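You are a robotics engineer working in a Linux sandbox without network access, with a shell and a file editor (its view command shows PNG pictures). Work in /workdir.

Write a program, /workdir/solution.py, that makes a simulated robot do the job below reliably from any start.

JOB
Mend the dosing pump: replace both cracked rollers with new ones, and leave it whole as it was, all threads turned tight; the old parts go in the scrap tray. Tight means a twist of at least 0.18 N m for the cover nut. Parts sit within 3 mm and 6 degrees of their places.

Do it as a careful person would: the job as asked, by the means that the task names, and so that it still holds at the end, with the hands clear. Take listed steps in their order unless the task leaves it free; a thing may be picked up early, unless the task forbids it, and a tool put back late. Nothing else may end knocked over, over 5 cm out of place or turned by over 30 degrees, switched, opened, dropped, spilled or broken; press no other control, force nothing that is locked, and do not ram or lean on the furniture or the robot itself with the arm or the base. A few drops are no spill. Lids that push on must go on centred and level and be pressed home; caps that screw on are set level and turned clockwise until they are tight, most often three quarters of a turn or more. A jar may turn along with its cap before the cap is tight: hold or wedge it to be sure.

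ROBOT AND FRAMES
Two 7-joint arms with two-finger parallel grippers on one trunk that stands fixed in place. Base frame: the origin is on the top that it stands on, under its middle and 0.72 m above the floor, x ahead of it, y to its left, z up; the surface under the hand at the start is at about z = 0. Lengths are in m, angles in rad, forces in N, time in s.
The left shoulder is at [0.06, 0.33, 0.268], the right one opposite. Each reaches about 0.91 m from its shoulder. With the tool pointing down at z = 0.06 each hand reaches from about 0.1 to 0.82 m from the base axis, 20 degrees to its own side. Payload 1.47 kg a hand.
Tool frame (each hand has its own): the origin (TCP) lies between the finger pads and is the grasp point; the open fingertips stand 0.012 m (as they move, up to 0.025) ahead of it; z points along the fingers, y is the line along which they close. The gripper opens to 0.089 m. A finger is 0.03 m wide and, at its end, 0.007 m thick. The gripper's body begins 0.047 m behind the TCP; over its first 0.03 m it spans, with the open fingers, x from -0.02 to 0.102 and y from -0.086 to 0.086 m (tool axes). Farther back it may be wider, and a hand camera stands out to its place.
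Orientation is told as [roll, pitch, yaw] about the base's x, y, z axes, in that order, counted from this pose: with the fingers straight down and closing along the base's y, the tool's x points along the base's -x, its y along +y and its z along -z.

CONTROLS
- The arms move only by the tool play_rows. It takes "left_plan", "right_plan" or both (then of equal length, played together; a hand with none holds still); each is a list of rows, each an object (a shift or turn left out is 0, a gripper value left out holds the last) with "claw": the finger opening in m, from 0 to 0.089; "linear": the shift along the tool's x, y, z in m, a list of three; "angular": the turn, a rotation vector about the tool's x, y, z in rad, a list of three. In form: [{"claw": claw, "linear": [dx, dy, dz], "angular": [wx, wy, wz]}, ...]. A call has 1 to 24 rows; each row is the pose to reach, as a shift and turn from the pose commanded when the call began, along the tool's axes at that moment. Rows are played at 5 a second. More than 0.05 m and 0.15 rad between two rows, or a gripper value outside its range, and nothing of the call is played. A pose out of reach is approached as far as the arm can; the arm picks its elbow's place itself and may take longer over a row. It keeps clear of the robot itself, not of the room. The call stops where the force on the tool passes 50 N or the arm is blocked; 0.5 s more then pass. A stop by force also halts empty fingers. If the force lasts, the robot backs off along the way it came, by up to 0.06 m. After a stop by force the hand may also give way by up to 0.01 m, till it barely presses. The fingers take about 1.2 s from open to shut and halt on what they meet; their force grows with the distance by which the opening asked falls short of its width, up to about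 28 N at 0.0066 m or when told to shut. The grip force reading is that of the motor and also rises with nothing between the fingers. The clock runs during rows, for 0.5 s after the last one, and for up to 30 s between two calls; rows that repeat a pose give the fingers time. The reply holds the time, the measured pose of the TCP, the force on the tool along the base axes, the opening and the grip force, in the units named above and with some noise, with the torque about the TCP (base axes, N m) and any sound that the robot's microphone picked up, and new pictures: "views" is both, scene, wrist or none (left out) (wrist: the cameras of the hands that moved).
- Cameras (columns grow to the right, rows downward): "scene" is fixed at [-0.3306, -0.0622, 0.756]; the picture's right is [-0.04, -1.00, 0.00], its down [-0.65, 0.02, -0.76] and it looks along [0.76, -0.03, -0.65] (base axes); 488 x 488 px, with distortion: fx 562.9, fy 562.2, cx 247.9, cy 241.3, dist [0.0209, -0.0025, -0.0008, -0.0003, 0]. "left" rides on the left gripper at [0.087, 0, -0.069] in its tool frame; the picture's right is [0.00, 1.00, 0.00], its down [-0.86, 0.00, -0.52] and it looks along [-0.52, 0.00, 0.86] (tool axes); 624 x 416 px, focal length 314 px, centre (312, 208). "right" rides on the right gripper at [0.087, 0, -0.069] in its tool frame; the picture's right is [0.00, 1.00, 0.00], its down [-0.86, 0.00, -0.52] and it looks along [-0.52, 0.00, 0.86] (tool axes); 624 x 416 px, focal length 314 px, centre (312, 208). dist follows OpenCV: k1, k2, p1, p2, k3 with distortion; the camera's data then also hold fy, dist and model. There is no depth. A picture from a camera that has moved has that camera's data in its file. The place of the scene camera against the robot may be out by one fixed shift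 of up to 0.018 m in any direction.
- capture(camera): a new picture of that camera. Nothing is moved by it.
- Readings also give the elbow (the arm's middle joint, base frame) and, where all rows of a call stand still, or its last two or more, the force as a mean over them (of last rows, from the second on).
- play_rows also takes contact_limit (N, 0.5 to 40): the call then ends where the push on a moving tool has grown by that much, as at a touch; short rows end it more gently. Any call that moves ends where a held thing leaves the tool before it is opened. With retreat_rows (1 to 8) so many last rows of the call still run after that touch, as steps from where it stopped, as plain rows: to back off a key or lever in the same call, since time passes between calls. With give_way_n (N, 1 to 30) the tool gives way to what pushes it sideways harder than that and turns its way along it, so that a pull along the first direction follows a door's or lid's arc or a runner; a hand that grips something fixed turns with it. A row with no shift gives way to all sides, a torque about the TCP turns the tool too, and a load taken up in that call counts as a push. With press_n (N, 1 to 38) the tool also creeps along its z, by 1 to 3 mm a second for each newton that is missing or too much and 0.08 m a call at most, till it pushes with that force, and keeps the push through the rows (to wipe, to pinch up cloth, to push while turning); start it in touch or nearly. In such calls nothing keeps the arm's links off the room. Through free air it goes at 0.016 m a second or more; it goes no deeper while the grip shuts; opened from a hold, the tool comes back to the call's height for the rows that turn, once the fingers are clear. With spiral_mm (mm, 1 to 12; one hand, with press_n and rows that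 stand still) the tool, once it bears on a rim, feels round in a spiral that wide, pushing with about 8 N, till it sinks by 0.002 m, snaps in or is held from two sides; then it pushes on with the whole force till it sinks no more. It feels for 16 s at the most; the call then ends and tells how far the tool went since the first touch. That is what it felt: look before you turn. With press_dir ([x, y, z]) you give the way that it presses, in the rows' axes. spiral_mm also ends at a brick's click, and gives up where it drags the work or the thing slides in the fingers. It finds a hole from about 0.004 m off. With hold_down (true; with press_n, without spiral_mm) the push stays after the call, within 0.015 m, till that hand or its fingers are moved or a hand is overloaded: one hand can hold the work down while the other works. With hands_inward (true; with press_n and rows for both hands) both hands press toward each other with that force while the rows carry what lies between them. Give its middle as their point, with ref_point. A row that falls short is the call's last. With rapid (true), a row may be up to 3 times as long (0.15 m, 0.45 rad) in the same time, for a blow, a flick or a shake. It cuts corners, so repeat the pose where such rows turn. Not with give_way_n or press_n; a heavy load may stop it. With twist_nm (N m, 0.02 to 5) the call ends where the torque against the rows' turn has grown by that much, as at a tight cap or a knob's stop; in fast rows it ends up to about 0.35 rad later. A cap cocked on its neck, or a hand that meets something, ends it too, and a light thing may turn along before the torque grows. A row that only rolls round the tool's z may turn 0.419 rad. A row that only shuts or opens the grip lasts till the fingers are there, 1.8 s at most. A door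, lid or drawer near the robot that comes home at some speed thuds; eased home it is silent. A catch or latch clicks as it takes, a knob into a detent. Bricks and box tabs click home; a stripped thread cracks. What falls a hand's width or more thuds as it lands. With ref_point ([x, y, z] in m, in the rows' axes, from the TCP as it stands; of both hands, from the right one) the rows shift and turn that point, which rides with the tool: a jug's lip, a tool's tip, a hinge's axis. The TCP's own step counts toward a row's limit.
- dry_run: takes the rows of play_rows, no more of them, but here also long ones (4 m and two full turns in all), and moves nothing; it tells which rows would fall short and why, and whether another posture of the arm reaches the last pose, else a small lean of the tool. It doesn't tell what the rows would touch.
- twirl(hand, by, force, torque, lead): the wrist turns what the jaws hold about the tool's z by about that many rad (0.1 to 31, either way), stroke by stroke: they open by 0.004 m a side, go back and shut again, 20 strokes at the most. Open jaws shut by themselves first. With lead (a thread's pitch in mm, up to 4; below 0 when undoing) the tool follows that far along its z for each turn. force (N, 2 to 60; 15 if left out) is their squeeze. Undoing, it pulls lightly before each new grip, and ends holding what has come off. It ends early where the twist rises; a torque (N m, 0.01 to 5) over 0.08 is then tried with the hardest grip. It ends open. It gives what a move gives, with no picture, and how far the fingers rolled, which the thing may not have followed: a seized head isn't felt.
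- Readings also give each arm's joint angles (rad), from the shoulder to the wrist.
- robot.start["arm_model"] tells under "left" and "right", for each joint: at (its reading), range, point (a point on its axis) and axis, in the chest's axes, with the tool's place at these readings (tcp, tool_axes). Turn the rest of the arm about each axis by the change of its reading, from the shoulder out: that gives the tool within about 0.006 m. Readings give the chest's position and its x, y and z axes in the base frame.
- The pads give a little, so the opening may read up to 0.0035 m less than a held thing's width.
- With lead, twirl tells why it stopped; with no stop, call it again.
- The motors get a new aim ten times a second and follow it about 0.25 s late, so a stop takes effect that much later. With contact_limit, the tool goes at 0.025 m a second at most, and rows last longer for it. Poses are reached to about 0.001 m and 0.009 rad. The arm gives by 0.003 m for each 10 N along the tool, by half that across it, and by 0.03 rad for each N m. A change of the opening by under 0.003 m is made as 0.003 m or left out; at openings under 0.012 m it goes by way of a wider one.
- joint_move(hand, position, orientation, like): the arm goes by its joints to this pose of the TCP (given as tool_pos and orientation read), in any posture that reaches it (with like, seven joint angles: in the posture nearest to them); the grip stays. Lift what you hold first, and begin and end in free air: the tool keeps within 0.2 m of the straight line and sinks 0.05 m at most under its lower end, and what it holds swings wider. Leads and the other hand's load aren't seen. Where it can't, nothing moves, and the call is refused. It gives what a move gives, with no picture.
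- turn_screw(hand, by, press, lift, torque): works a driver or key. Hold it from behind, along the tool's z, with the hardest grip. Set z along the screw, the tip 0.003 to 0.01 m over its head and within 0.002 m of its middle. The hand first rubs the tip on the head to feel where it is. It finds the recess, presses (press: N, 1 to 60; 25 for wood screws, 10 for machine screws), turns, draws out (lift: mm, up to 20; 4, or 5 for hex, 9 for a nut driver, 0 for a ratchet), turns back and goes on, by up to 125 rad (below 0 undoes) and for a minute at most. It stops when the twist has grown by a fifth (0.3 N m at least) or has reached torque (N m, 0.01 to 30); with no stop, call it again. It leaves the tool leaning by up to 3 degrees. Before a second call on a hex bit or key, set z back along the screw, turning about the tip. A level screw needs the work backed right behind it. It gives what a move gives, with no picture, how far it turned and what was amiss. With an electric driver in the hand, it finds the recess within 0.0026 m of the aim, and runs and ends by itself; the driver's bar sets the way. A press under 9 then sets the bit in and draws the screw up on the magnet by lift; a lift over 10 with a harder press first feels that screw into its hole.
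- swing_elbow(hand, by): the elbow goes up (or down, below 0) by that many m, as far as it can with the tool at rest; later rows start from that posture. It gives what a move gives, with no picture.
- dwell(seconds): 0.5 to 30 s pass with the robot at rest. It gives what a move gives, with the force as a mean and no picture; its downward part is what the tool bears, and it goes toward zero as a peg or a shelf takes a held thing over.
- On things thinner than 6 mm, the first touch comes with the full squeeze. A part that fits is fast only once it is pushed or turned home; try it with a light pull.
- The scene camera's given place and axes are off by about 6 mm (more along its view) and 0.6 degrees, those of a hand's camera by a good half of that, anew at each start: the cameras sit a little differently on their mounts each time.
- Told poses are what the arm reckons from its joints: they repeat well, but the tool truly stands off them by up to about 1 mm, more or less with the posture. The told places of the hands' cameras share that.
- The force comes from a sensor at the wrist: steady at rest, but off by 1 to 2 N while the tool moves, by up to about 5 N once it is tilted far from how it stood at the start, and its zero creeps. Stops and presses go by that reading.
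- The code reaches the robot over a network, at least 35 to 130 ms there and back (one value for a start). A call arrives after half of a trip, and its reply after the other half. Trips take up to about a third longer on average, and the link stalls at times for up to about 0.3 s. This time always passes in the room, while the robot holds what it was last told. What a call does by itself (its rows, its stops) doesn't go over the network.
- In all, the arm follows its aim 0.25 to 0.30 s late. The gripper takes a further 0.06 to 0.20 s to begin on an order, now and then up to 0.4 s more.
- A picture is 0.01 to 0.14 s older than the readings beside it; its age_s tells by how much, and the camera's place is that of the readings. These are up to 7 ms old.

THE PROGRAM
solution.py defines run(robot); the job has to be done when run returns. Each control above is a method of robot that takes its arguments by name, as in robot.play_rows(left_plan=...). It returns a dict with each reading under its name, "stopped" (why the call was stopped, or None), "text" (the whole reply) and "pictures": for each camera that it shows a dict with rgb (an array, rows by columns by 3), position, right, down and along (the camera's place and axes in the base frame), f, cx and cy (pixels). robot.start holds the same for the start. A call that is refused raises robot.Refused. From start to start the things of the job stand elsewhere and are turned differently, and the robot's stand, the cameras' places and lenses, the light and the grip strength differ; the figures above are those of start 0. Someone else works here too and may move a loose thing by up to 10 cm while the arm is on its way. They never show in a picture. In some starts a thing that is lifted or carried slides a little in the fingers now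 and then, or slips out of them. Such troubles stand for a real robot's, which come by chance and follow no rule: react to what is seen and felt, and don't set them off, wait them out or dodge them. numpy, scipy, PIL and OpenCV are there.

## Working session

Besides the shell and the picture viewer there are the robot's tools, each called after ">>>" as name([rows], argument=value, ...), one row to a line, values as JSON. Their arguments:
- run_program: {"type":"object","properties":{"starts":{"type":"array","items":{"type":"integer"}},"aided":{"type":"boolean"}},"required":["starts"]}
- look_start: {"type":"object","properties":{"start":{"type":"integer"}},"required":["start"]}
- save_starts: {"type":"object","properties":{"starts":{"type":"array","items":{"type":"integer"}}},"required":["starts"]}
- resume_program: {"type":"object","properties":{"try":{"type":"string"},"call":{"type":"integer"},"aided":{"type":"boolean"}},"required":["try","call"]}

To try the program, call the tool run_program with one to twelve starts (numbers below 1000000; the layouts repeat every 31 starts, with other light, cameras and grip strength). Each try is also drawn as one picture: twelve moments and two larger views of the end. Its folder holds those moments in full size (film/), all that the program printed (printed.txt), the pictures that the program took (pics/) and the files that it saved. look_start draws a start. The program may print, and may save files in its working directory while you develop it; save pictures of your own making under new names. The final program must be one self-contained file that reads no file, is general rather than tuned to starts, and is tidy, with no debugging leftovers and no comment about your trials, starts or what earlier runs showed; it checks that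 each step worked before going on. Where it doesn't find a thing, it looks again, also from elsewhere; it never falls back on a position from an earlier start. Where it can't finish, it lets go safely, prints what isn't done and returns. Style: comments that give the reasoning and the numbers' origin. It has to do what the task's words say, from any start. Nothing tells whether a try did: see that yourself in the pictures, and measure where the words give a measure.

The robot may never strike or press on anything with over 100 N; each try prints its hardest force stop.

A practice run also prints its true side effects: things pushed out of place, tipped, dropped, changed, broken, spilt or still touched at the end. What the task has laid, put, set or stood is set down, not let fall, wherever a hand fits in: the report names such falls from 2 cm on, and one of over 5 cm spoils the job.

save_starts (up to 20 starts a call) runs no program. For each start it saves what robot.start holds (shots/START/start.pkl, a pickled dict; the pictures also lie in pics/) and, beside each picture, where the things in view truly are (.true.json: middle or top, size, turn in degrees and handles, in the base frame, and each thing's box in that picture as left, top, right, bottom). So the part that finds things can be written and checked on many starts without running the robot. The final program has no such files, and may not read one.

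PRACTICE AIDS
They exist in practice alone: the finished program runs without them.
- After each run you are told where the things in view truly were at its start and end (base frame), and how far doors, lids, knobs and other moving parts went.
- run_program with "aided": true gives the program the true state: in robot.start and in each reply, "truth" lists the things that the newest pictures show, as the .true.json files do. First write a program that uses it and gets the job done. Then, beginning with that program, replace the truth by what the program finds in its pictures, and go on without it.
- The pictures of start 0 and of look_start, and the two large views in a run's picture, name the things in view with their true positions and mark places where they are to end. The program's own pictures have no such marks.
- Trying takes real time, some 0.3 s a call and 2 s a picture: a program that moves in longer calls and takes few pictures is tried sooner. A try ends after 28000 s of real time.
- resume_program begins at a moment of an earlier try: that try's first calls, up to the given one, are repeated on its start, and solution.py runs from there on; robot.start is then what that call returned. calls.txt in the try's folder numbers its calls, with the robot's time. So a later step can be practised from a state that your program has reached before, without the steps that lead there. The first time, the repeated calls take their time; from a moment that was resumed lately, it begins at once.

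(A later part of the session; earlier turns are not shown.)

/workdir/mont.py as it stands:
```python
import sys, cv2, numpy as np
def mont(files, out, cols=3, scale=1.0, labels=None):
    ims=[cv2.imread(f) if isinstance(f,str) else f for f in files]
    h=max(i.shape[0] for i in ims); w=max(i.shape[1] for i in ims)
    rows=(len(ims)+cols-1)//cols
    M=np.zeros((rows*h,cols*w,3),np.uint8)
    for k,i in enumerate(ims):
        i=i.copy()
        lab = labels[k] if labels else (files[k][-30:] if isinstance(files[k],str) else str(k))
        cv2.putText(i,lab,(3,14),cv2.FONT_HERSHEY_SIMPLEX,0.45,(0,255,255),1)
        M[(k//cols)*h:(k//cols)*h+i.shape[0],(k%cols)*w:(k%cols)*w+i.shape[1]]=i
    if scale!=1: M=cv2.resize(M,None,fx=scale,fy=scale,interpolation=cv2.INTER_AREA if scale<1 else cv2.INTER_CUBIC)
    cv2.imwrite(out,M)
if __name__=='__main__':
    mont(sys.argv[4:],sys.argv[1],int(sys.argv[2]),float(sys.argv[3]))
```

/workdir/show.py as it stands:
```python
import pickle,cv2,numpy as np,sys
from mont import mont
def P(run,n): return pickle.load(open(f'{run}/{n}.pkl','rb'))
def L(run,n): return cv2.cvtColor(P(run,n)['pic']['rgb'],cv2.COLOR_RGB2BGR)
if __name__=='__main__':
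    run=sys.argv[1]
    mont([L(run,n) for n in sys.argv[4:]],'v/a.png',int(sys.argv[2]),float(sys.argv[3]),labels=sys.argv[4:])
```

```bash
cd /workdir && sed -n 1,330p dev/flow.py
```

```text
# ---------------------------------------------------------------- the job

HOVER = 0.045  # from this far short of a grip the camera sees the part clear of the fingers
PITCH = 0.001  # of the studs' thread
THREAD = 0.006  # how far a nut screws down from where it first sits on its stud
TIGHT = 0.28  # N m: the 0.18 asked for and three times the noise of a torque reading


class Part:
    """A thing of the job. `where` is "pump", "bench", "tray", "hand" or "lost"; `seat` its place in the pump."""

    def __init__(self, name, kind, top, yaw, where, seat=None, rise=0.0):
        self.name, self.kind, self.top, self.yaw, self.where = name, kind, np.array(top, float), yaw, where
        self.seat, self.seat_yaw = seat, yaw
        self.rise = rise  # how far it must rise from its seat to be 8 mm clear of its pin, shaft or stud
        self.turn = 0.0  # its heading against the hand's, while it is held
        self.spot = None  # where it is to be laid aside

    def solids(self):
        kind = self.kind
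        if self.where in ("hand", "lost"):
            return []
        if kind is TRAY:  # four walls, 3 mm thick
            axes, (a, b) = turned(self.yaw), kind.half
            return [Solid(self.top + axes @ [x, y, 0], self.yaw, half)
                    for s in (-1, 1) for x, y, half in ((s * (a - 0.002), 0, (0.002, b)), (0, s * (b - 0.002), (a, 0.002)))]
        solids = [Solid(self.top, self.yaw, kind.half, kind.radius if kind.round else 0)]
        return solids + ([Solid(self.top - [0, 0, kind.height], self.yaw, kind.base)] if kind.base else [])


def grip_pose(kind, top, yaw, pitch=0.0, shift=0.0):
    """The pose (place, yaw, pitch) whose fingertips meet the part at the usual height, `shift` off their middle."""
    tips = top + at(shift * unit(yaw), kind.hold - TIP)
    return tips - TIP * tool_axes(yaw, pitch)[:, 2], yaw, pitch


def backed(pose, distance):
    place, yaw, pitch = pose
    return place - distance * tool_axes(yaw, pitch)[:, 2], yaw, pitch


class Hand:
    """The left hand with its camera, and what it knows of the things round it."""

    def __init__(self, robot):
        self.robot, self.arm, self.other = robot, Arm(robot, "left"), Arm(robot, "right")
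        self.gains, self.mount = None, np.zeros(6)
        self.pump = self.map = self.held = None
        self.parts = []
        # The feet of both arms and the mast between them; the robot keeps clear of these by itself.
        self.trunk = [Solid(at(place, 0.6), 0, (r, r), r) for place, r in
                      ((self.arm.shoulder, 0.063), (self.other.shoulder, 0.063), ((0, 0), 0.05))]

    def look(self):
        picture = self.robot.capture(camera="left")["pictures"]["left"]
        if self.gains is None:
            self.gains = white_balance(picture)
        fingers = [self.arm.pos + body @ self.arm.axes.T for body in finger_bodies(self.arm.width)]
        return View(picture, self.gains, self.mount, fingers)

    def solids(self, skip=None):
        fixed = [Solid(self.pump.point(u, v, top), self.pump.yaw, half) for u, v, *half, top in Pump.PIECES] if self.pump else []
        return fixed + [solid for part in self.parts if part is not skip for solid in part.solids()]

    def room(self, poses, opening, skip=None):
        """For each (place, axes): how far the hand and its load stay from known things, unknown things and the trunk."""
        outside = hand_points(opening, self.held and self.held.kind)
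        points = np.array([place + outside @ axes.T for place, axes in poses])
        nearest = lambda things: np.min([thing.distance(points).min(1) for thing in things] + [np.ones(len(poses))], axis=0)
        return nearest(self.solids(skip)), nearest([self.map] if self.map else []), nearest(self.trunk)

    def ranked(self, poses, opening, skip=None, costs=0.0):
        """The poses that touch nothing, best first: roomy, upright, easy on the wrist and not under the shoulder."""
        frames = [(place, tool_axes(yaw, pitch)) for place, yaw, pitch in poses]
        known, unknown, trunk = self.room(frames, opening, skip)
        wrists = np.abs([self.arm.wrist_for(place, yaw) for place, yaw, _ in poses])
        # The arm folds no tighter than to bring its wrist within 0.2 m of its own shoulder's axis.
        reach = np.array([np.linalg.norm((place - 0.15 * axes[:, 2])[:2] - self.arm.shoulder) for place, axes in frames])
        score = (np.minimum(known, 0.015) + 0.3 * np.minimum(unknown, 0.03) + 0.5 * np.minimum(trunk, 0.025)
                 + 0.4 * np.minimum(reach, 0.23) - 0.02 * np.abs([pose[2] for pose in poses])
                 - 0.0005 * wrists - 0.03 * np.maximum(wrists - 2.4, 0) - costs)
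        return [poses[k] for k in np.argsort(-score) if known[k] > 0.002]

    def routes(self, goal, opening):
        """Ways to a pose as lists of stops, up, across and down, with 2 cm of room; the shortest come first."""
        arm, (place, yaw, pitch) = self.arm, goal
        here = arm.aim
        wrists = (np.clip(arm.wrist, -WRIST_END, WRIST_END), arm.wrist_for(place, yaw))
        middle = (here + place)[:2] / 2
        # A way round leads farther from the trunk, where the hand also has room to turn.
        detours = [[]] + [[(middle + [out, 0], np.mean(wrists))] for out in (0.06, 0.13)]
        detours += [[(middle + [out, 0], wrist) for wrist in wrists] for out in (0.06, 0.15)]
        found = []
        for order, detour in enumerate(detours):
            for rise in np.arange(0, 0.25, 0.02):
                height = max(here[2], place[2]) + rise
                across = [(at(p, height), arm.bearing(p) + np.pi + wrist, 0.0) for p, wrist in detour] + [(at(place, height), yaw, pitch)]
                stops = [(at(here, height), None, arm.pitch)] * 2 + across
                poses = arm.path(stops, 0.015, 0.15)
                known, unknown, _ = self.room([pose for pose in poses if pose[0][2] > height - 1e-4], max(opening, arm.width))
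                if min(known.min(), unknown.min()) > 0.02:
                    # The arm lags and would cut a corner: each is given twice.
                    found.append((rise + 0.05 * order, stops + ([across[-1], goal] if height > place[2] + 1e-4 else [])))
                    break
        return [stops for _, stops in sorted(found, key=lambda way: way[0])]

    def approach(self, poses, back, opening=None):
        """Goes to `back` short of the first of these poses that the arm can get to, and returns that pose."""
        trials = 0
        for pose in poses:
            for stops in self.routes(backed(pose, back), opening or 0):
                trials += 1
                all_the_way, gets_there = self.arm.trial(stops + [pose])
                if all_the_way:
                    if self.go(stops, opening):
                        raise Failure("the arm was stopped on its way")
                    return pose
                if not gets_there:
                    break
            if trials > 50:
                break
        raise Failure("the arm has no way there")

    def go(self, stops, opening=None, **options):
        stopped = self.arm.follow(stops, opening, **options)
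        self.check_load()
        return stopped

    def check_load(self):
        """The jaws are told to shut, so they close in when the part is gone."""
        part = self.held
        if part and self.arm.width < part.kind.width - 0.005:
            self.held, part.where, part.top = None, "lost", at(self.arm.pos, part.kind.tall)
            raise Failure("the %s slipped out of the fingers" % part.name)

    def lower(self, pose, force):
        """Goes to the pose until something is touched; returns how far short of it the hand is."""
        for limit in (force, force + 2):  # the reading swings by 2 N in motion, so an early stop is tried once more
            stopped = self.go([pose], step=0.005, contact_limit=limit)
            short = (pose[0] - self.arm.pos) @ self.arm.axes[:, 2]
            if not stopped or short < 0.004:
                break
        return short

    def back_off(self, distance, **options):
        return self.go([(self.arm.aim - distance * self.arm.aim_axes[:, 2], None, self.arm.pitch)], **options)

    def close_on(self, part):
        width = self.arm.grip(0)
        if abs(width - part.kind.width) > 0.0035:  # the pads give by that much
            self.arm.grip(part.kind.width + 0.014)
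            self.back_off(HOVER)
            raise Failure("the fingers closed to %.1f mm, which is not the %s" % (width * 1000, part.name))
        self.held, part.where, part.turn = part, "hand", part.yaw - self.arm.yaw

    def let_go(self, where, top):
        part = self.held
        self.held, part.where, part.top, part.yaw = None, where, top, self.arm.yaw + part.turn
        self.arm.grip(part.kind.width + 0.013)
        self.back_off(HOVER, step=0.015)


class Mechanic(Hand):
    """The steps of the job."""

    def __init__(self, robot):
        super().__init__(robot)
        self.tray = None
        self.new_rollers = []
        self.views = []

    # -------- getting to know the bench

    def look_down_on(self, place, height=0.36):
        """A picture from nearly straight over a place, or from as near to that as the trunk lets the hand come."""
        place = np.array([max(place[0], 0.23), place[1]])
        away = place - self.arm.shoulder
        place = at(self.arm.shoulder + away * np.clip(np.linalg.norm(away), 0.28, 0.7) / np.linalg.norm(away), height)
        yaws = [yaw for yaw in (0, 0.5, -0.5, 1.0, np.pi) if abs(self.arm.wrist_for(place, yaw)) < 3.0]
        self.approach([(place, yaw, 0.45) for yaw in yaws], 0, None if self.held else 0.04)
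        return self.look()

    def find_pump(self):
        self.arm.move(at(self.arm.pos, max(self.arm.pos[2], 0.38)))
        side = self.arm.pos[1]
        for place in ((0.25, side), (0.25, side - 0.15), (0.4, side - 0.1), (0.3, side + 0.2), (0.5, side + 0.1)):
            try:
                self.views.append(self.look_down_on(place, 0.38))
            except Failure:
                continue
            pump = spot_pump(self.views[-1])
            facing = pump.facing(self.views) if pump else 0
            if abs(facing) > 0.3:
                self.pump = Pump(pump.place, pump.yaw + np.pi * (facing < 0))
                return
        raise Failure("the pump is not to be seen")

    def park_other_arm(self):
        """Takes the right hand far from the line of the mat, but not toward the wall, which is 0.39 m behind the pump."""
        other, pump = self.other, self.pump
        places = [other.shoulder + reach * unit(angle) for reach in (0.3, 0.38, 0.46) for angle in np.radians(range(-45, 46, 10))]
        lane = np.array([pump.point(u, 0, 0)[:2] for u in np.arange(-0.4, 0.11, 0.05)])
        place = max(places, key=lambda p: np.linalg.norm(lane - p, axis=1).min() - 9 * max(pump.local(p)[1] - 0.26, 0))
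        bearing = other.bearing(place)
        yaw = bearing + np.pi + np.clip(other.wrist, -2.2, 2.2)
        try:
            other.follow([(at(other.pos, 0.43), None, 0.0), (at(place, 0.43), yaw, 0.0)], step=0.045)
            # Its shoulder bulges to one side. With the first and third joints half round, the hand is
            # where it was and the bulge points away from the work; that swing needs room behind.
            if pump.local(other.shoulder)[1] < 0.1:
                other.reply = self.robot.joint_move(hand="right", position=at(place, 0.43).tolist(),
                                                    orientation=[0, 0, float(wrap(bearing + np.pi))],
                                                    like=[float(min(bearing + 3.0, 3.0)), -0.3, -3.0, 1.5, 0, 1.6, 0])
        except (Failure, self.robot.Refused) as why:
            print("the right arm stays where it is:", why)

    def measure_pump(self):
        """Looks at the pump closely from opposite sides, which gives its place and the camera's true mount."""
        views = []
        for turns in ((1, 0.5, 1.5), (-1, -0.5, -1.5), (0, 2), (2, 0)):
            poses = [(self.pump.point(0, 0, 0.19), self.pump.yaw + turn * np.pi / 2, 0.0) for turn in turns]
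            try:
                self.approach([pose for pose in poses if abs(self.arm.wrist_for(*pose[:2])) < WRIST_END], 0, 0.045)
            except Failure:
                continue
            views.append(self.look())
            if len(views) >= 2:
                pump, mount, share = fit_pump(views, self.pump, np.zeros(6), 1.0, (20, 10, 5, 3, 3))
                if share > 0.55:
                    self.pump, self.mount = Pump(pump.place, pump.yaw + np.pi * (pump.facing(views) < 0)), mount
                    return
        raise Failure("the pump's place could not be measured")

    def list_parts(self):
        """The closed pump's parts, at the heights of this model."""
        pump = self.pump

        def part(name, kind, u, v, top, rise, turn=0.0):
            self.parts.append(Part(name, kind, pump.point(u, v, top), pump.yaw + turn, "pump", pump.point(u, v, top), rise))
            return self.parts[-1]

        self.nuts = [part("nut", NUT, side * Pump.STUD, 0, 0.127, 0.020) for side in (-1, 1)]
        self.cover = part("cover", COVER, 0, 0, 0.125, 0.082, np.pi / 2)
        self.cap = part("rotor cap", CAP, 0, Pump.ROTOR, 0.101, 0.020)
        self.bar = part("rotor bar", BAR, 0, Pump.ROTOR, 0.087, 0.027)
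        self.old_rollers = [part("cracked roller", OLD_ROLLER, side * Pump.PIN, Pump.ROTOR, 0.077, 0.041) for side in (-1, 1)]

    def loose(self, views, kind, skip=None):
        """Sightings on the bench, best first, that are neither a known thing nor twice the same."""
        taken = [solid for solid in self.solids(skip) if solid.top[2] > 0.04] + self.trunk
        taken += [solid for part in self.parts if part is not skip and part.kind is kind for solid in part.solids()]
        found = []
        for seen in sorted((seen for view in views for seen in sightings(view, kind)), key=lambda seen: -seen.share):
            if (all(solid.beside(seen.top) > 0.002 for solid in taken)
                    and all(np.linalg.norm(seen.top - other.top) > max(0.015, kind.radius) for other in found)
                    and (self.map is None or self.map.look_up(self.map.in_unknown, seen.top) < 0.025)):
                found.append(seen)
        return found

    def survey(self):
        """Finds the tray and the new rollers, and maps the free bench."""
        for view in self.views:
            view.set_mount(self.mount)
        lookouts = [(0.02, -0.02), (-0.3, -0.02), (-0.15, -0.12), (-0.45, 0.05), (0.08, -0.15), (-0.15, 0.1), (-0.35, -0.15)]
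        for count, (u, v) in enumerate(lookouts):
            try:
                self.views.append(self.look_down_on(self.pump.point(u, v, 0)))
            except Failure:
                continue
            if count == 0:
                continue
            self.map = None
            trays = self.loose(self.views, TRAY)[:1]
            self.map = BenchMap(self.views, self.solids() + self.trunk + [Solid(seen.top, seen.yaw, TRAY.half) for seen in trays])
            rollers = self.loose(self.views, NEW_ROLLER)[:2]
            if trays and len(rollers) == 2:
                self.tray = Part("scrap tray", TRAY, trays[0].top, trays[0].yaw, "bench")
                self.new_rollers = [Part("new roller", NEW_ROLLER, seen.top, self.pump.yaw, "bench", old.seat, old.rise)
                                    for seen, old in zip(rollers, self.old_rollers)]
                self.parts += [self.tray] + self.new_rollers
                return
        raise Failure("the scrap tray and two new rollers were not all found")

    def recognise(self, part, view):
        """Takes the part's place from the picture, if it shows it within the 10 cm that it may have been moved (and a little)."""
        near = [seen for seen in self.loose([view], part.kind, part)
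                if part.where == "lost" or np.linalg.norm(seen.top - part.top) < 0.13]
        if not near:
            return False
        seen = min(near, key=lambda seen: np.linalg.norm(seen.top - part.top))
        if not part.kind.round:  # its ends look alike; it has turned the lesser way
            part.yaw += wrap(2 * (seen.yaw - part.yaw)) / 2
        part.top, part.where = seen.top, "bench"
        return True

    def search(self, part):
        """Looks for a part from over its last place, then from all along the bench."""
        places = [(part.top, 0.26)] + [(self.pump.point(u, v, 0), 0.36) for u, v in
                                       ((-0.15, 0), (0.05, 0), (-0.35, 0), (-0.15, -0.15), (-0.15, 0.12))]
        for place, height in places:
            try:
                view = self.look_down_on(place, height)
            except Failure:
                continue
            if self.recognise(part, view):
                return
            part.where = "lost"
        raise Failure("the %s is not to be seen" % part.name)

    # -------- taking and laying down

    def seat_poses(self, part, lift=0.0):
        """Grips at a part's seat. The fingers close across the rotor, where the pump has room for them."""
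        if part.kind is NUT:
            yaws = self.arm.bearing(part.seat) + np.pi + np.array([0, 0.8, -0.8, 1.6, -1.6, 2.3, -2.3])
        elif part is self.held and not part.kind.round:
            yaws = [part.seat_yaw - part.turn]
        else:
            yaws = sorted((part.seat_yaw, part.seat_yaw + np.pi), key=lambda yaw: abs(self.arm.wrist_for(part.seat, yaw)))
        return [grip_pose(part.kind, part.seat + [0, 0, lift], yaw) for yaw in yaws]

    def bench_poses(self, part, leans):
        """Grips on a part that stands on the bench; one that is not round is gripped as it was in the pump."""
        if part.kind.round:
            return [grip_pose(part.kind, part.top, yaw, pitch, shift) for yaw in np.radians(range(0, 360, 15)) for pitch, shift in leans]
        return [grip_pose(part.kind, part.top, part.yaw - part.turn + turn) for turn in (0, np.pi)]

    def take_out(self, part):
```

```bash
cd /workdir && sed -n 330,620p dev/flow.py; cat dev/debug.py
```

```text
    def take_out(self, part):
        """Takes a part that is not screwed on straight up out of the pump."""
        pose = self.approach(self.seat_poses(part), HOVER, part.kind.width + 0.013)
        if self.lower(pose, 5) > 0.004:
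            self.back_off(HOVER)
            raise Failure("something is in the way of the fingers at the " + part.name)
        self.close_on(part)
        if self.back_off(part.rise, step=0.005, contact_limit=25):  # the cap pops at under 10 N
            self.go([pose], step=0.005, contact_limit=5)
            self.let_go("pump", part.seat)
            raise Failure("the %s does not come off" % part.name)

    def pick_up(self, part):
        """Takes a part from the bench, after a last look: it may have been moved meanwhile."""
        kind = part.kind
        leans = [(0.0, 0.0)] + [(pitch, shift) for pitch in (-0.3, -0.55) for shift in (0.0, -0.008, 0.008)]
        for _ in range(4):
            if part.where == "lost":
                self.search(part)
            poses = self.bench_poses(part, leans)
            costs = [0.3 * abs((place + TIP * tool_axes(yaw, pitch)[:, 2] - part.top)[:2] @ unit(yaw))
                     + 0.02 * (not kind.round and abs(wrap(yaw + part.turn - part.yaw)) > 1) for place, yaw, pitch in poses]
            place, yaw, pitch = self.approach(self.ranked(poses, kind.width + 0.016, part, np.array(costs)), HOVER, kind.width + 0.016)
            top, heading = part.top, part.yaw
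            if not self.recognise(part, self.look()):
                self.search(part)
            elif np.linalg.norm(part.top - top) < 0.008 and abs(part.yaw - heading) < 0.2:
                break
        else:
            raise Failure("the %s is never where it was last seen" % part.name)
        pose = (place + part.top - top, yaw + part.yaw - heading, pitch)
        self.go([backed(pose, 0.03)], step=0.01)
        if self.lower(pose, 4) > 0.004:
            self.back_off(HOVER)
            raise Failure("something is in the way of the fingers at the " + part.name)
        self.close_on(part)
        part.grip_offset = self.arm.axes.T @ (part.top - self.arm.pos)
        self.back_off(0.02, step=0.007)
        return np.abs(pose[0] - grip_pose(kind, part.top, yaw)[0]).max() < 0.001

    def free_spots(self, part):
        """Places on the bare bench with room for a part and the fingers, nearest to the pump first."""
        kind, cells = part.kind, self.map.cells[::2, ::2].reshape(-1, 3)
        reserved = [Solid(other.spot, 0, (other.kind.radius,) * 2, other.kind.radius) for other in self.parts
                    if other is not part and other.spot is not None and other.where == "pump"]
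        gap = np.min([solid.beside(cells) for solid in self.solids(part) + reserved], axis=0) - kind.radius
        gap = np.minimum(gap, -self.map.look_up(self.map.in_unknown, cells) - kind.radius)
        in_tray = Solid(self.tray.top, self.tray.yaw, TRAY.half).beside(cells) < 0
        reach = np.linalg.norm(cells[:, :2] - self.arm.shoulder, axis=1)
        trunk = np.min([solid.beside(cells) for solid in self.trunk], axis=0)
        good = ((self.map.look_up(self.map.room, cells) > 0.85 * kind.radius + 0.005) & (gap > 0.012) & ~in_tray
                & (reach > 0.23) & (reach < 0.72) & (trunk > max(0.09, kind.radius + 0.02))
                & (np.abs(self.pump.local(cells)[:, 1]) < 0.26))  # the bench ends 0.37 m before the pump
        uneven = self.map.look_up(self.map.even_room, cells) < 0.75 * kind.radius + 0.003
        cost = (np.linalg.norm(cells[:, :2] - self.pump.place, axis=1) + 0.25 * uneven + 6 * np.maximum(0.045 - gap, 0)
                + 3 * np.maximum(0.28 - reach, 0) + 3 * np.maximum(0.13 - trunk, 0))
        spots = []
        for cell in cells[good][np.argsort(cost[good])][:2000]:
            if len(spots) < 6 and all(np.linalg.norm(cell - other) > 0.03 for other in spots):
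                spots.append(cell)
        return spots

    def set_down(self, pose, where):
        """Lowers the held part from over the pose until it stands, and lets go."""
        part = self.held
        # The pose is for the bench itself; on the mat the part stands 3 mm sooner, having slid perhaps 10 mm sooner.
        short = self.lower((pose[0] - [0, 0, 0.005], *pose[1:]), 3) - 0.005
        if not -0.004 < short < 0.016:
            self.back_off(0.03)
            raise Failure("the %s does not come to stand where it should" % part.name)
        top = self.arm.pos + self.arm.axes @ part.grip_offset
        self.let_go(where, top)

    def lay_aside(self, part):
        pitch, offset = self.arm.pitch, part.grip_offset
        poses, costs = [], []
        for order, spot in enumerate(self.free_spots(part)):
            for yaw in np.radians(range(0, 360, 20)):
                poses.append((at(spot, part.kind.tall) - tool_axes(yaw, pitch) @ offset, yaw, pitch))
                costs.append(0.002 * order + 0.001 * abs(self.arm.wrist_for(spot, yaw) - self.arm.wrist))
        if not poses:
            raise Failure("there is no room on the bench for the " + part.name)
        self.set_down(self.approach(self.ranked(poses, part.kind.width + 0.016, part, np.array(costs)), 0.025), "bench")

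    def scrap(self, part):
        """Stands an old roller in the tray, whose floor is 4 mm thick."""
        tray = self.tray
        for _ in range(4):
            poses = [(tray.top + turned(tray.yaw) @ [x, y, 0.004 - TRAY.tall + part.kind.tall] - tool_axes(yaw, pitch) @ part.grip_offset, yaw, pitch)
                     for x in np.linspace(-0.045, 0.045, 5) for y in np.linspace(-0.03, 0.03, 3)
                     for yaw in np.radians(range(0, 360, 30)) for pitch in (0.0, -0.35)]
            costs = [0.01 * np.linalg.norm((place - tray.top)[:2]) + 0.001 * abs(self.arm.wrist_for(place, yaw) - self.arm.wrist)
                     for place, yaw, _ in poses]
            pose = self.approach(self.ranked(poses, part.kind.width + 0.013, part, np.array(costs)), 0.11)
            seen = settle(self.look(), TRAY, tray.top, tray.yaw, (8, 4, 3))
            if seen.share > 0.45 and np.linalg.norm(seen.top - tray.top) < 0.006:
                self.go([backed(pose, 0.035)])
                return self.set_down(pose, "tray")
            self.find_tray()
        raise Failure("the scrap tray is never where it was last seen")

    def find_tray(self):
        """Looks for the tray anew; what is in it has gone along."""
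        tray = self.tray
        top, yaw = tray.top, tray.yaw
        self.search(tray)
        for part in self.parts:
            if part.where == "tray":
                part.top = tray.top + turned(tray.yaw - yaw) @ (part.top - top)

    def slid(self, part):
        """How far the held part seems to be from where it was gripped, in the tool frame."""
        top = self.arm.pos + self.arm.axes @ [0, 0, part.kind.hold]
        view = self.look()
        view.open[:] = True
        seen = settle(view, part.kind, top, self.arm.yaw + part.turn, (12, 6, 3))
        return self.arm.axes.T @ (seen.top - top), seen.share

    def put_in(self, part):
        """Lowers the held part onto its pins, shaft or studs, down to its seat; a nut to where its thread begins."""
        pose = self.approach(self.seat_poses(part, THREAD * (part.kind is NUT)), part.rise)
        self.slid(part)
        short = self.lower(backed(pose, -0.001), 4) - 0.001
        for _ in range(2):
            if short > 0.0035:  # it stands on a tip; the chamfers lead in from 1.5 mm, a spiral from 4 mm
                self.arm.press(6, 5, spiral_mm=4)
                self.check_load()
                short = self.arm.pos[2] - pose[0][2]
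        if short > 0.0035:
            self.go([backed(pose, part.rise)], step=0.005)
            raise Failure("the %s stands %.0f mm over its seat" % (part.name, short * 1000))

    def snap_cap(self):
        for force in (12, 18, 24):
            self.arm.press(force, 8)
            self.check_load()
            if "snap" in self.arm.reply["text"]:
                return

    # -------- the nuts

    def stroke_ends(self):
        """The wrist's angles at the clockwise and the anticlockwise end of a stroke at this place."""
        ends = [self.arm.wrist - self.arm.free_roll(way) for way in (1, -1)]
        if ends[1] - ends[0] < 1.0:
            raise Failure("the hand has no room to turn at the nut")
        return ends

    def regrip(self, nut, wrist):
        """Opens by 4 mm a side, rolls back to that wrist angle and shuts again."""
        if self.held:
            self.held, nut.where = None, "pump"
            self.arm.grip(NUT.width + 0.008)
        self.arm.roll(self.arm.wrist - wrist)
        self.close_on(nut)

    def unscrew(self, nut):
        pose = self.approach(self.seat_poses(nut, nut.top[2] - nut.seat[2]), HOVER, NUT.width + 0.012)
        if self.lower(pose, 5) > 0.004:
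            self.back_off(HOVER)
            raise Failure("something is in the way of the fingers at the nut")
        clockwise, anticlockwise = self.stroke_ends()
        for _ in range(60):
            self.regrip(nut, clockwise)
            nut.top[2] -= self.arm.roll(self.arm.wrist - anticlockwise, PITCH) * PITCH / (2 * np.pi)
            risen = nut.top[2] - nut.seat[2]
            if risen > THREAD + 0.0002:
                here = (self.arm.aim, None, 0.0)
                if not self.back_off(0.004, step=0.001, contact_limit=5):
                    self.back_off(nut.rise, step=0.005)
                    return
                self.go([here])
            if risen > 2 * THREAD:
                break
        self.let_go("pump", nut.top)
        raise Failure("the nut does not come off")

    def twist(self, readings):
        """The torque that holds the hand back from turning clockwise, as a mean of so many readings."""
        values = [self.arm.read("ft_torque")[2]]
        for _ in range(readings - 1):
            self.arm.reply = self.robot.dwell(seconds=0.5)
            values.append(self.arm.read("ft_torque")[2])
        return np.mean(values)

    def wind_up(self, end, zero):
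        """Turns on in small steps until the nut is tight. The twist grows by 0.45 N m a radian once it bears."""
        for step in range(25):
            twist = self.twist(1) - zero
            if twist > 0.6 * TIGHT:
                twist = self.twist(4) - zero
            if twist > TIGHT:
                return twist
            if self.arm.wrist < end or (step > 6 and twist < 0.05):
                break
            self.arm.roll(np.clip((TIGHT - twist) / 0.45 * 0.6, 0.05, 0.2), PITCH)
        return None

    def tighten(self, nut):
        zero = self.twist(5)
        clockwise, anticlockwise = self.stroke_ends()
        sunk = 0.0
        for _ in range(60):
            sunk += self.arm.roll(self.arm.wrist - clockwise, PITCH, twist_nm=0.1) * PITCH / (2 * np.pi)
            if self.arm.reply["stopped"] and self.wind_up(clockwise, zero):
                return
            if sunk > THREAD + 0.004:
                break
            self.regrip(nut, anticlockwise)
        raise Failure("the nut turns without getting tight")

    # -------- whole steps

    def attempt(self, step, part):
        """Does a step, and again from the state it was left in if it fails."""
        for left in range(4, -1, -1):
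            try:
                return step(part)
            except (Failure, self.robot.Refused) as why:
                if not left:
                    raise
                print("trying again:", why)

    def remove(self, part):
        if part.where == "pump":
            if part.kind is NUT:
                self.unscrew(part)
            else:
                self.take_out(part)
            part.grip_offset = np.array([0, 0, part.kind.hold])
        elif part.where != "hand":
            self.pick_up(part)
        if part.kind is OLD_ROLLER:
            self.scrap(part)
        else:
            self.lay_aside(part)

    def fit(self, part):
        if part is self.held:
            self.lay_aside(part)
        if not self.pick_up(part):  # a slanting grip does not fit into the pump
            self.lay_aside(part)
            if not self.pick_up(part):
                raise Failure("the %s cannot be gripped from above" % part.name)
        self.put_in(part)
        if part is self.cap:
            self.snap_cap()
        if part.kind is NUT:
            self.tighten(part)
        self.let_go("pump", part.seat)
        self.look()

    def mend(self):
        self.find_pump()
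        self.park_other_arm()
        self.measure_pump()
        self.list_parts()
        self.survey()
        spots = self.free_spots(self.cover)  # the largest part has the first choice
        self.cover.spot = spots[0] if spots else None
        for part in self.nuts + [self.cover, self.cap, self.bar] + self.old_rollers:
            self.attempt(self.remove, part)
        for part in self.new_rollers + [self.bar, self.cap, self.cover] + self.nuts:
            self.attempt(self.fit, part)

    def leave(self):
        self.go([(at(self.arm.pos, max(self.arm.pos[2], 0.3)), None, 0.0)])


def run(robot):
    mechanic = Mechanic(robot)
    try:
        mechanic.mend()
        print("The pump is mended.")
    except (Failure, robot.Refused) as why:
        print("Not finished:", why)
    mechanic.leave()

# ---- practice only: logging and hard limits on a try ----
import time as _time, traceback as _tb, json as _json
GUARD_N,GUARD_S=globals().get('GUARD_N',900),globals().get('GUARD_S',1800)
class _Abort(BaseException): pass
_S={'t':0,'n':0,'truth':{},'dry':0,'pic':0,'m':None}
def _log(*a): print('[%d %.0fs]'%(_S['n'],_S['t']),*a)
def _r(x,k=1000,d=1): return np.round(np.asarray(x,float)*k,d).tolist()
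class _Guard:
    def __init__(s,robot,calls,secs):
        s._r=robot; s._calls=calls; s._end=_time.time()+secs; s.start=robot.start; s.Refused=robot.Refused
    def __getattr__(s,k):
        f=getattr(s._r,k)
        def g(*a,**kw):
            _S['n']+=1
            if _S['n']>s._calls or _time.time()>s._end: raise _Abort()
            try: r=f(*a,**kw)
            except s.Refused as e: _log('REFUSED',k,e); raise
            _S['t']=r.get('t',_S['t'])
            if 'truth' in r and k=='capture': _S['truth']=r['truth']
            if k=='dry_run':
                _S['dry']+=1
                if 'short' in r['text']: _log('  dry',len(list(kw.values())[0]),r['text'][26:190])
            elif k=='capture':
                m=_S['m']; _log('  pic',_json.dumps({'p':_r(m.arm.pos,1,4),'o':_r(m.arm.read('orientation'),1,3),'w':m.arm.width}))
            else:
                t=r['text']; heard=[l for l in t.split('\n') if 'heard' in l or 'reach' in l]
                if r['stopped'] or heard: _log('  ',k,{a:b for a,b in kw.items() if 'plan' not in a},str(r['stopped'])[:150],heard,'p',_r(r['left_tool_pos']),'F',r['left_contact_force'],'w',r['left_grip_width'])
            return r
        return g
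_NAME={'nut':'cover nut','cover':'pump cover','rotor cap':'rotor cap','rotor bar':'rotor bar','cracked roller':'cracked roller','new roller':'roller','scrap tray':'scrap tray'}
def _true(part,top=None):
    top=part.top if top is None else top
    T=[t for t in _S['truth'] if t['name']==_NAME[part.name]]
    if not T: return 'no truth'
    t=min(T,key=lambda t:np.linalg.norm(np.array(t['centre'][:2])-top[:2]))
    return 'err %s tilt %s dyaw %.0f'%(_r(top-at(t['centre'],t['foot_top_z'][1])),t['tilt'],np.degrees(wrap(2*(part.yaw-np.radians(t['yaw'])+(np.pi/2 if part.kind in(COVER,TRAY) else 0)))/2))
def _wrap(cls,name,post=None,pre=True):
    f=getattr(cls,name,None)
    if f is None: return
    def g(self,*a,**kw):
        if pre: _log(name,*[x.name for x in a if isinstance(x,Part)])
        try: r=f(self,*a,**kw)
        except Failure as e:
            if pre: _log(' FAIL',name,e)
            raise
        if post: _log(' ',name,'->',post(self,r,*a))
        return r
    setattr(cls,name,g)
def _pumperr(m,r):
    T=[t for t in _S['truth'] if t['name']=='pump cover']
    return _r(m.pump.place),round(m.pump.yaw,3),'err',[(_r(m.pump.place-t['centre'][:2]),round(wrap(m.pump.yaw-np.radians(t['yaw'])),3)) for t in T],'mount',_r(m.mount,1,4),'gains',_r(m.gains,1,3)
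_wrap(Mechanic,'find_pump',_pumperr); _wrap(Mechanic,'measure_pump',_pumperr)
_wrap(Mechanic,'park_other_arm',lambda m,r:(_r(m.other.pos),m.other.read('joint angles').tolist()))
_wrap(Mechanic,'survey',lambda m,r:[(_r(p.top,1000,0),_true(p)) for p in [m.tray]+m.new_rollers])
_wrap(Mechanic,'recognise',lambda m,r,p,v:(r,_r(p.top),_true(p)),False)
_wrap(Mechanic,'approach',lambda m,r,*a:(_r(r[0],1000,0),round(np.degrees(wrap(r[1]))),round(r[2],2),'q',m.arm.read('joint angles').round(1).tolist()),False)
_wrap(Mechanic,'slid',lambda m,r,p:(_r(r[0]),round(r[1],2),_true(p,m.arm.pos+m.arm.axes@[0,0,p.kind.hold])),False)
_wrap(Mechanic,'lower',lambda m,r,*a:(_r(r),'F',m.arm.read('contact_force').tolist()),False)
_wrap(Mechanic,'stroke_ends',lambda m,r:_r(r,1,2),False)
_wrap(Mechanic,'wind_up',lambda m,r,*a:(r,a,_r(m.arm.pos)),False)
_wrap(Arm,'roll',lambda m,r,*a:(round(r,2),'z',_r(m.pos[2]),'F',m.read('contact_force').tolist(),'T',m.read('ft_torque')[2],'w',m.width) if m.width<0.03 else '',False)
for _n in ('search','take_out','pick_up','lay_aside','scrap','put_in','snap_cap','unscrew','tighten','leave','right_up','inspect'): _wrap(Mechanic,_n)
_init=Mechanic.__init__
def _i(self,robot): _init(self,robot); _S['m']=self
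Mechanic.__init__=_i
_run=run
def run(robot):
    import signal,sys,io
    def _al(*a): raise _Abort()
    try:
        signal.signal(signal.SIGALRM,_al); signal.alarm(GUARD_S+120)
    except Exception as e: print('no alarm',e)
    t=_time.time(); out=sys.stdout; buf=open('log.txt','w',buffering=1); sys.stdout=buf
    try: _run(_Guard(robot,GUARD_N,GUARD_S))
    except _Abort: print('GUARD ABORT')
    except Exception: print('CRASH',_tb.format_exc())
    sys.stdout=out; buf.close()
    L=open('log.txt').read().split('\n')
    key=[l[:170] for l in L if not l.startswith('[') and l]
    print('\n'.join(key[-10:])); print('calls %d dry %d robot %.0f s wall %.0f s'%(_S['n'],_S['dry'],_S['t'],_time.time()-t))
```

```bash
cd /workdir && ls runs/016_start2 runs/016_start2/pics | head -120; grep -n "" runs/016_start2/log.txt | tail -75 | cut -c1-260; cat t_lib.py pm.py
```

```text
runs/016_start2:
calls.txt
film
film.png
log.txt
pics
printed.txt
solution.py

runs/016_start2/pics:
000_left.json
000_left.png
000_right.json
000_right.png
000_scene.json
000_scene.png
004_left.json
004_left.png
011_left.json
011_left.png
016_left.json
016_left.png
021_left.json
021_left.png
024_left.json
024_left.png
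184_left.json
184_left.png
198_left.json
198_left.png
206_left.json
206_left.png
213_left.json
213_left.png
219_left.json
219_left.png
222_left.json
222_left.png
229_left.json
229_left.png
235_left.json
235_left.png
238_left.json
238_left.png
245_left.json
245_left.png
252_left.json
252_left.png
255_left.json
255_left.png
262_left.json
262_left.png
269_left.json
269_left.png
273_left.json
273_left.png
282_left.json
282_left.png
286_left.json
286_left.png
289_left.json
289_left.png
293_left.json
293_left.png
297_left.json
297_left.png
304_left.json
304_left.png
323_left.json
323_left.png
326_left.json
326_left.png
329_left.json
329_left.png
333_left.json
333_left.png
337_left.json
337_left.png
341_left.json
341_left.png
344_left.json
344_left.png
348_left.json
348_left.png
351_left.json
351_left.png
356_left.json
356_left.png
359_left.json
359_left.png
363_left.json
363_left.png
366_left.json
366_left.png
370_left.json
370_left.png
374_left.json
374_left.png
378_left.json
378_left.png
381_left.json
381_left.png
385_left.json
385_left.png
388_left.json
388_left.png
393_left.json
393_left.png
396_left.json
396_left.png
400_left.json
400_left.png
403_left.json
403_left.png
407_left.json
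407_left.png
410_left.json
410_left.png
415_left.json
415_left.png
254:[328 546s]   approach -> ([237.0, 96.0, 260.0], 0, 0.45, 'q', [-0.3, -0.6, 0.8, 2.3, 0.5, 1.7, -2.8])
255:[329 546s]   pic {"p": [0.2372, 0.0969, 0.26], "o": [0.0, 0.45, -0.002], "w": 0.04}
256:[329 546s]   recognise -> (True, [237.5, 96.7, 21.0], 'err [-0.5, 1.7, -12.0] tilt 88 dyaw -12')
257:[332 552s]   approach -> ([237.0, 97.0, 31.0], 120, 0.0, 'q', [-0.4, -1.6, 1.4, 2.7, 1.4, 1.6, -1.1])
258:[333 552s]   pic {"p": [0.2374, 0.0973, 0.0763], "o": [0.002, 0.002, 2.096], "w": 0.0429}
259:[333 552s]   recognise -> (False, [237.5, 96.7, 21.0], 'err [-0.5, 1.7, -12.0] tilt 88 dyaw -12')
260:[333 552s] search nut
261:[335 558s]   approach -> ([237.0, 97.0, 260.0], 0, 0.45, 'q', [-0.3, -0.6, 0.8, 2.3, 0.6, 1.7, -2.9])
262:[336 558s]   pic {"p": [0.2375, 0.0965, 0.2598], "o": [-0.007, 0.452, -0.003], "w": 0.04}
263:[336 558s]   recognise -> (True, [237.7, 96.6, 21.0], 'err [-0.3, 1.6, -12.0] tilt 88 dyaw -12')
264:[336 558s]  FAIL pick_up the nut is never where it was last seen
265:trying again: the nut is never where it was last seen
266:[336 558s] pick_up nut
267:[339 564s]   approach -> ([238.0, 97.0, 31.0], 120, 0.0, 'q', [-0.5, -1.6, 1.4, 2.7, 1.4, 1.7, -1.1])
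268:[340 564s]   pic {"p": [0.2376, 0.0966, 0.0761], "o": [-0.002, -0.003, 2.093], "w": 0.0429}
269:[340 564s]   recognise -> (False, [237.7, 96.6, 21.0], 'err [-0.3, 1.6, -12.0] tilt 88 dyaw -12')
270:[340 564s] search nut
271:[342 570s]   approach -> ([238.0, 97.0, 260.0], 0, 0.45, 'q', [-0.3, -0.6, 0.8, 2.3, 0.6, 1.7, -2.9])
272:[343 570s]   pic {"p": [0.2369, 0.0967, 0.2597], "o": [-0.001, 0.452, -0.003], "w": 0.04}
273:[343 570s]   recognise -> (True, [237.9, 96.6, 21.0], 'err [-0.1, 1.6, -12.0] tilt 88 dyaw -12')
274:[346 576s]   approach -> ([238.0, 97.0, 31.0], 120, 0.0, 'q', [-0.5, -1.6, 1.4, 2.7, 1.4, 1.7, -1.1])
275:[347 576s]   pic {"p": [0.2377, 0.0963, 0.0763], "o": [-0.002, -0.002, 2.095], "w": 0.0429}
276:[347 576s]   recognise -> (False, [237.9, 96.6, 21.0], 'err [-0.1, 1.6, -12.0] tilt 88 dyaw -12')
277:[347 576s] search nut
278:[349 582s]   approach -> ([238.0, 97.0, 260.0], 0, 0.45, 'q', [-0.3, -0.6, 0.8, 2.3, 0.6, 1.7, -2.9])
279:[350 582s]   pic {"p": [0.2381, 0.0974, 0.2599], "o": [-0.009, 0.45, -0.005], "w": 0.04}
280:[350 582s]   recognise -> (True, [237.4, 96.6, 21.0], 'err [-0.6, 1.6, -12.0] tilt 88 dyaw -12')
281:[353 588s]   approach -> ([237.0, 97.0, 31.0], 120, 0.0, 'q', [-0.4, -1.6, 1.4, 2.7, 1.4, 1.7, -1.1])
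282:[354 588s]   pic {"p": [0.2373, 0.0971, 0.0763], "o": [-0.002, 0.0, 2.094], "w": 0.0429}
283:[354 588s]   recognise -> (False, [237.4, 96.6, 21.0], 'err [-0.6, 1.6, -12.0] tilt 88 dyaw -12')
284:[354 588s] search nut
285:[356 594s]   approach -> ([237.0, 97.0, 260.0], 0, 0.45, 'q', [-0.4, -0.6, 0.8, 2.3, 0.6, 1.7, -2.9])
286:[357 594s]   pic {"p": [0.2375, 0.0969, 0.26], "o": [-0.002, 0.452, -0.005], "w": 0.04}
287:[357 594s]   recognise -> (True, [237.5, 96.6, 21.0], 'err [-0.5, 1.6, -12.0] tilt 88 dyaw -12')
288:[360 600s]   approach -> ([238.0, 97.0, 31.0], 120, 0.0, 'q', [-0.5, -1.6, 1.4, 2.7, 1.4, 1.7, -1.1])
289:[361 600s]   pic {"p": [0.238, 0.0968, 0.0763], "o": [-0.004, 0.0, 2.094], "w": 0.0429}
290:[361 600s]   recognise -> (False, [237.5, 96.6, 21.0], 'err [-0.5, 1.6, -12.0] tilt 88 dyaw -12')
291:[361 600s] search nut
292:[363 605s]   approach -> ([238.0, 97.0, 260.0], 0, 0.45, 'q', [-0.4, -0.6, 0.8, 2.3, 0.6, 1.7, -2.9])
293:[364 605s]   pic {"p": [0.237, 0.0968, 0.2597], "o": [-0.004, 0.45, -0.002], "w": 0.04}
294:[364 605s]   recognise -> (True, [237.6, 96.5, 21.0], 'err [-0.4, 1.5, -12.0] tilt 88 dyaw -12')
295:[364 605s]  FAIL pick_up the nut is never where it was last seen
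296:trying again: the nut is never where it was last seen
297:[364 605s] pick_up nut
298:[367 612s]   approach -> ([238.0, 97.0, 31.0], 120, 0.0, 'q', [-0.4, -1.5, 1.4, 2.7, 1.4, 1.6, -1.1])
299:[368 612s]   pic {"p": [0.2374, 0.097, 0.076], "o": [0.0, 0.0, 2.095], "w": 0.0429}
300:[368 612s]   recognise -> (False, [237.6, 96.5, 21.0], 'err [-0.4, 1.5, -12.0] tilt 88 dyaw -12')
301:[368 612s] search nut
302:[370 617s]   approach -> ([238.0, 97.0, 260.0], 0, 0.45, 'q', [-0.3, -0.5, 0.8, 2.3, 0.5, 1.7, -2.8])
303:[371 617s]   pic {"p": [0.2381, 0.0963, 0.26], "o": [-0.005, 0.45, -0.001], "w": 0.04}
304:[371 617s]   recognise -> (True, [237.6, 96.9, 21.0], 'err [-0.4, 1.9, -12.0] tilt 88 dyaw -12')
305:[374 624s]   approach -> ([238.0, 97.0, 31.0], 120, 0.0, 'q', [-0.4, -1.5, 1.4, 2.7, 1.4, 1.6, -1.1])
306:[375 624s]   pic {"p": [0.2378, 0.0972, 0.0756], "o": [0.004, -0.002, 2.094], "w": 0.0429}
307:[375 624s]   recognise -> (False, [237.6, 96.9, 21.0], 'err [-0.4, 1.9, -12.0] tilt 88 dyaw -12')
308:[375 624s] search nut
309:[377 629s]   approach -> ([238.0, 97.0, 260.0], 0, 0.45, 'q', [-0.3, -0.5, 0.8, 2.3, 0.5, 1.7, -2.8])
310:[378 629s]   pic {"p": [0.2376, 0.0968, 0.2602], "o": [0.0, 0.452, 0.0], "w": 0.04}
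311:[378 629s]   recognise -> (True, [237.4, 96.2, 21.0], 'err [-0.6, 1.2, -12.0] tilt 88 dyaw -12')
312:[381 636s]   approach -> ([237.0, 96.0, 31.0], 120, 0.0, 'q', [-0.4, -1.5, 1.4, 2.7, 1.3, 1.6, -1.1])
313:[382 636s]   pic {"p": [0.2376, 0.096, 0.0764], "o": [-0.002, -0.001, 2.098], "w": 0.0429}
314:[382 636s]   recognise -> (False, [237.4, 96.2, 21.0], 'err [-0.6, 1.2, -12.0] tilt 88 dyaw -12')
315:[382 636s] search nut
316:[384 641s]   approach -> ([237.0, 96.0, 260.0], 0, 0.45, 'q', [-0.3, -0.5, 0.8, 2.3, 0.5, 1.7, -2.8])
317:[385 641s]   pic {"p": [0.2373, 0.0962, 0.2601], "o": [-0.007, 0.45, -0.007], "w": 0.04}
318:[385 641s]   recognise -> (True, [237.5, 97.1, 21.0], 'err [-0.5, 2.1, -12.0] tilt 88 dyaw -12')
319:[388 648s]   approach -> ([238.0, 97.0, 31.0], 120, 0.0, 'q', [-0.4, -1.5, 1.4, 2.7, 1.4, 1.6, -1.1])
320:[389 648s]   pic {"p": [0.2372, 0.0971, 0.0763], "o": [-0.004, 0.0, 2.094], "w": 0.0432}
321:[389 648s]   recognise -> (False, [237.5, 97.1, 21.0], 'err [-0.5, 2.1, -12.0] tilt 88 dyaw -12')
322:[389 648s] search nut
323:[391 653s]   approach -> ([238.0, 97.0, 260.0], 0, 0.45, 'q', [-0.3, -0.5, 0.8, 2.3, 0.5, 1.7, -2.8])
324:[392 653s]   pic {"p": [0.2378, 0.0975, 0.2603], "o": [-0.003, 0.451, 0.0], "w": 0.04}
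325:[392 653s]   recognise -> (True, [237.3, 96.1, 21.0], 'err [-0.7, 1.1, -12.0] tilt 88 dyaw -12')
326:[392 653s]  FAIL pick_up the nut is never where it was last seen
327:Not finished: the nut is never where it was last seen
328:[392 653s] leave
import sys,pickle,os,glob,json
import numpy as np
src=''.join(open(f'dev/{n}.py').read() for n in ['head','motion','vision','parts','bench'] if os.path.exists(f'dev/{n}.py'))
exec(src)
from show import P
from mont import mont
def bgr(v): return cv2.cvtColor(np.clip(v.rgb,0,255).astype(np.uint8),cv2.COLOR_RGB2BGR)
def draw(im,v,pts,col=(0,255,255)):
    h=cv2.convexHull((v.project(pts)*16).astype(np.int32)); cv2.polylines(im,[h],True,col,1,cv2.LINE_AA,4)
import sys,glob
from mont import mont
run=glob.glob('runs/'+sys.argv[1])[0]
fs=sorted(glob.glob(run+'/pics/*_left.png'))
num=lambda f:int(f.split('/')[-1].split('_')[0])
a=sys.argv[2].split('-')
fs=[f for f in fs if int(a[0])<=num(f)<=int(a[1])] if len(a)==2 else [f for f in fs if str(num(f)) in sys.argv[2].split(',')]
mont(fs,'v/a.png',int(sys.argv[3]) if len(sys.argv)>3 else 4,float(sys.argv[4]) if len(sys.argv)>4 else 0.6,labels=[str(num(f)) for f in fs])
```

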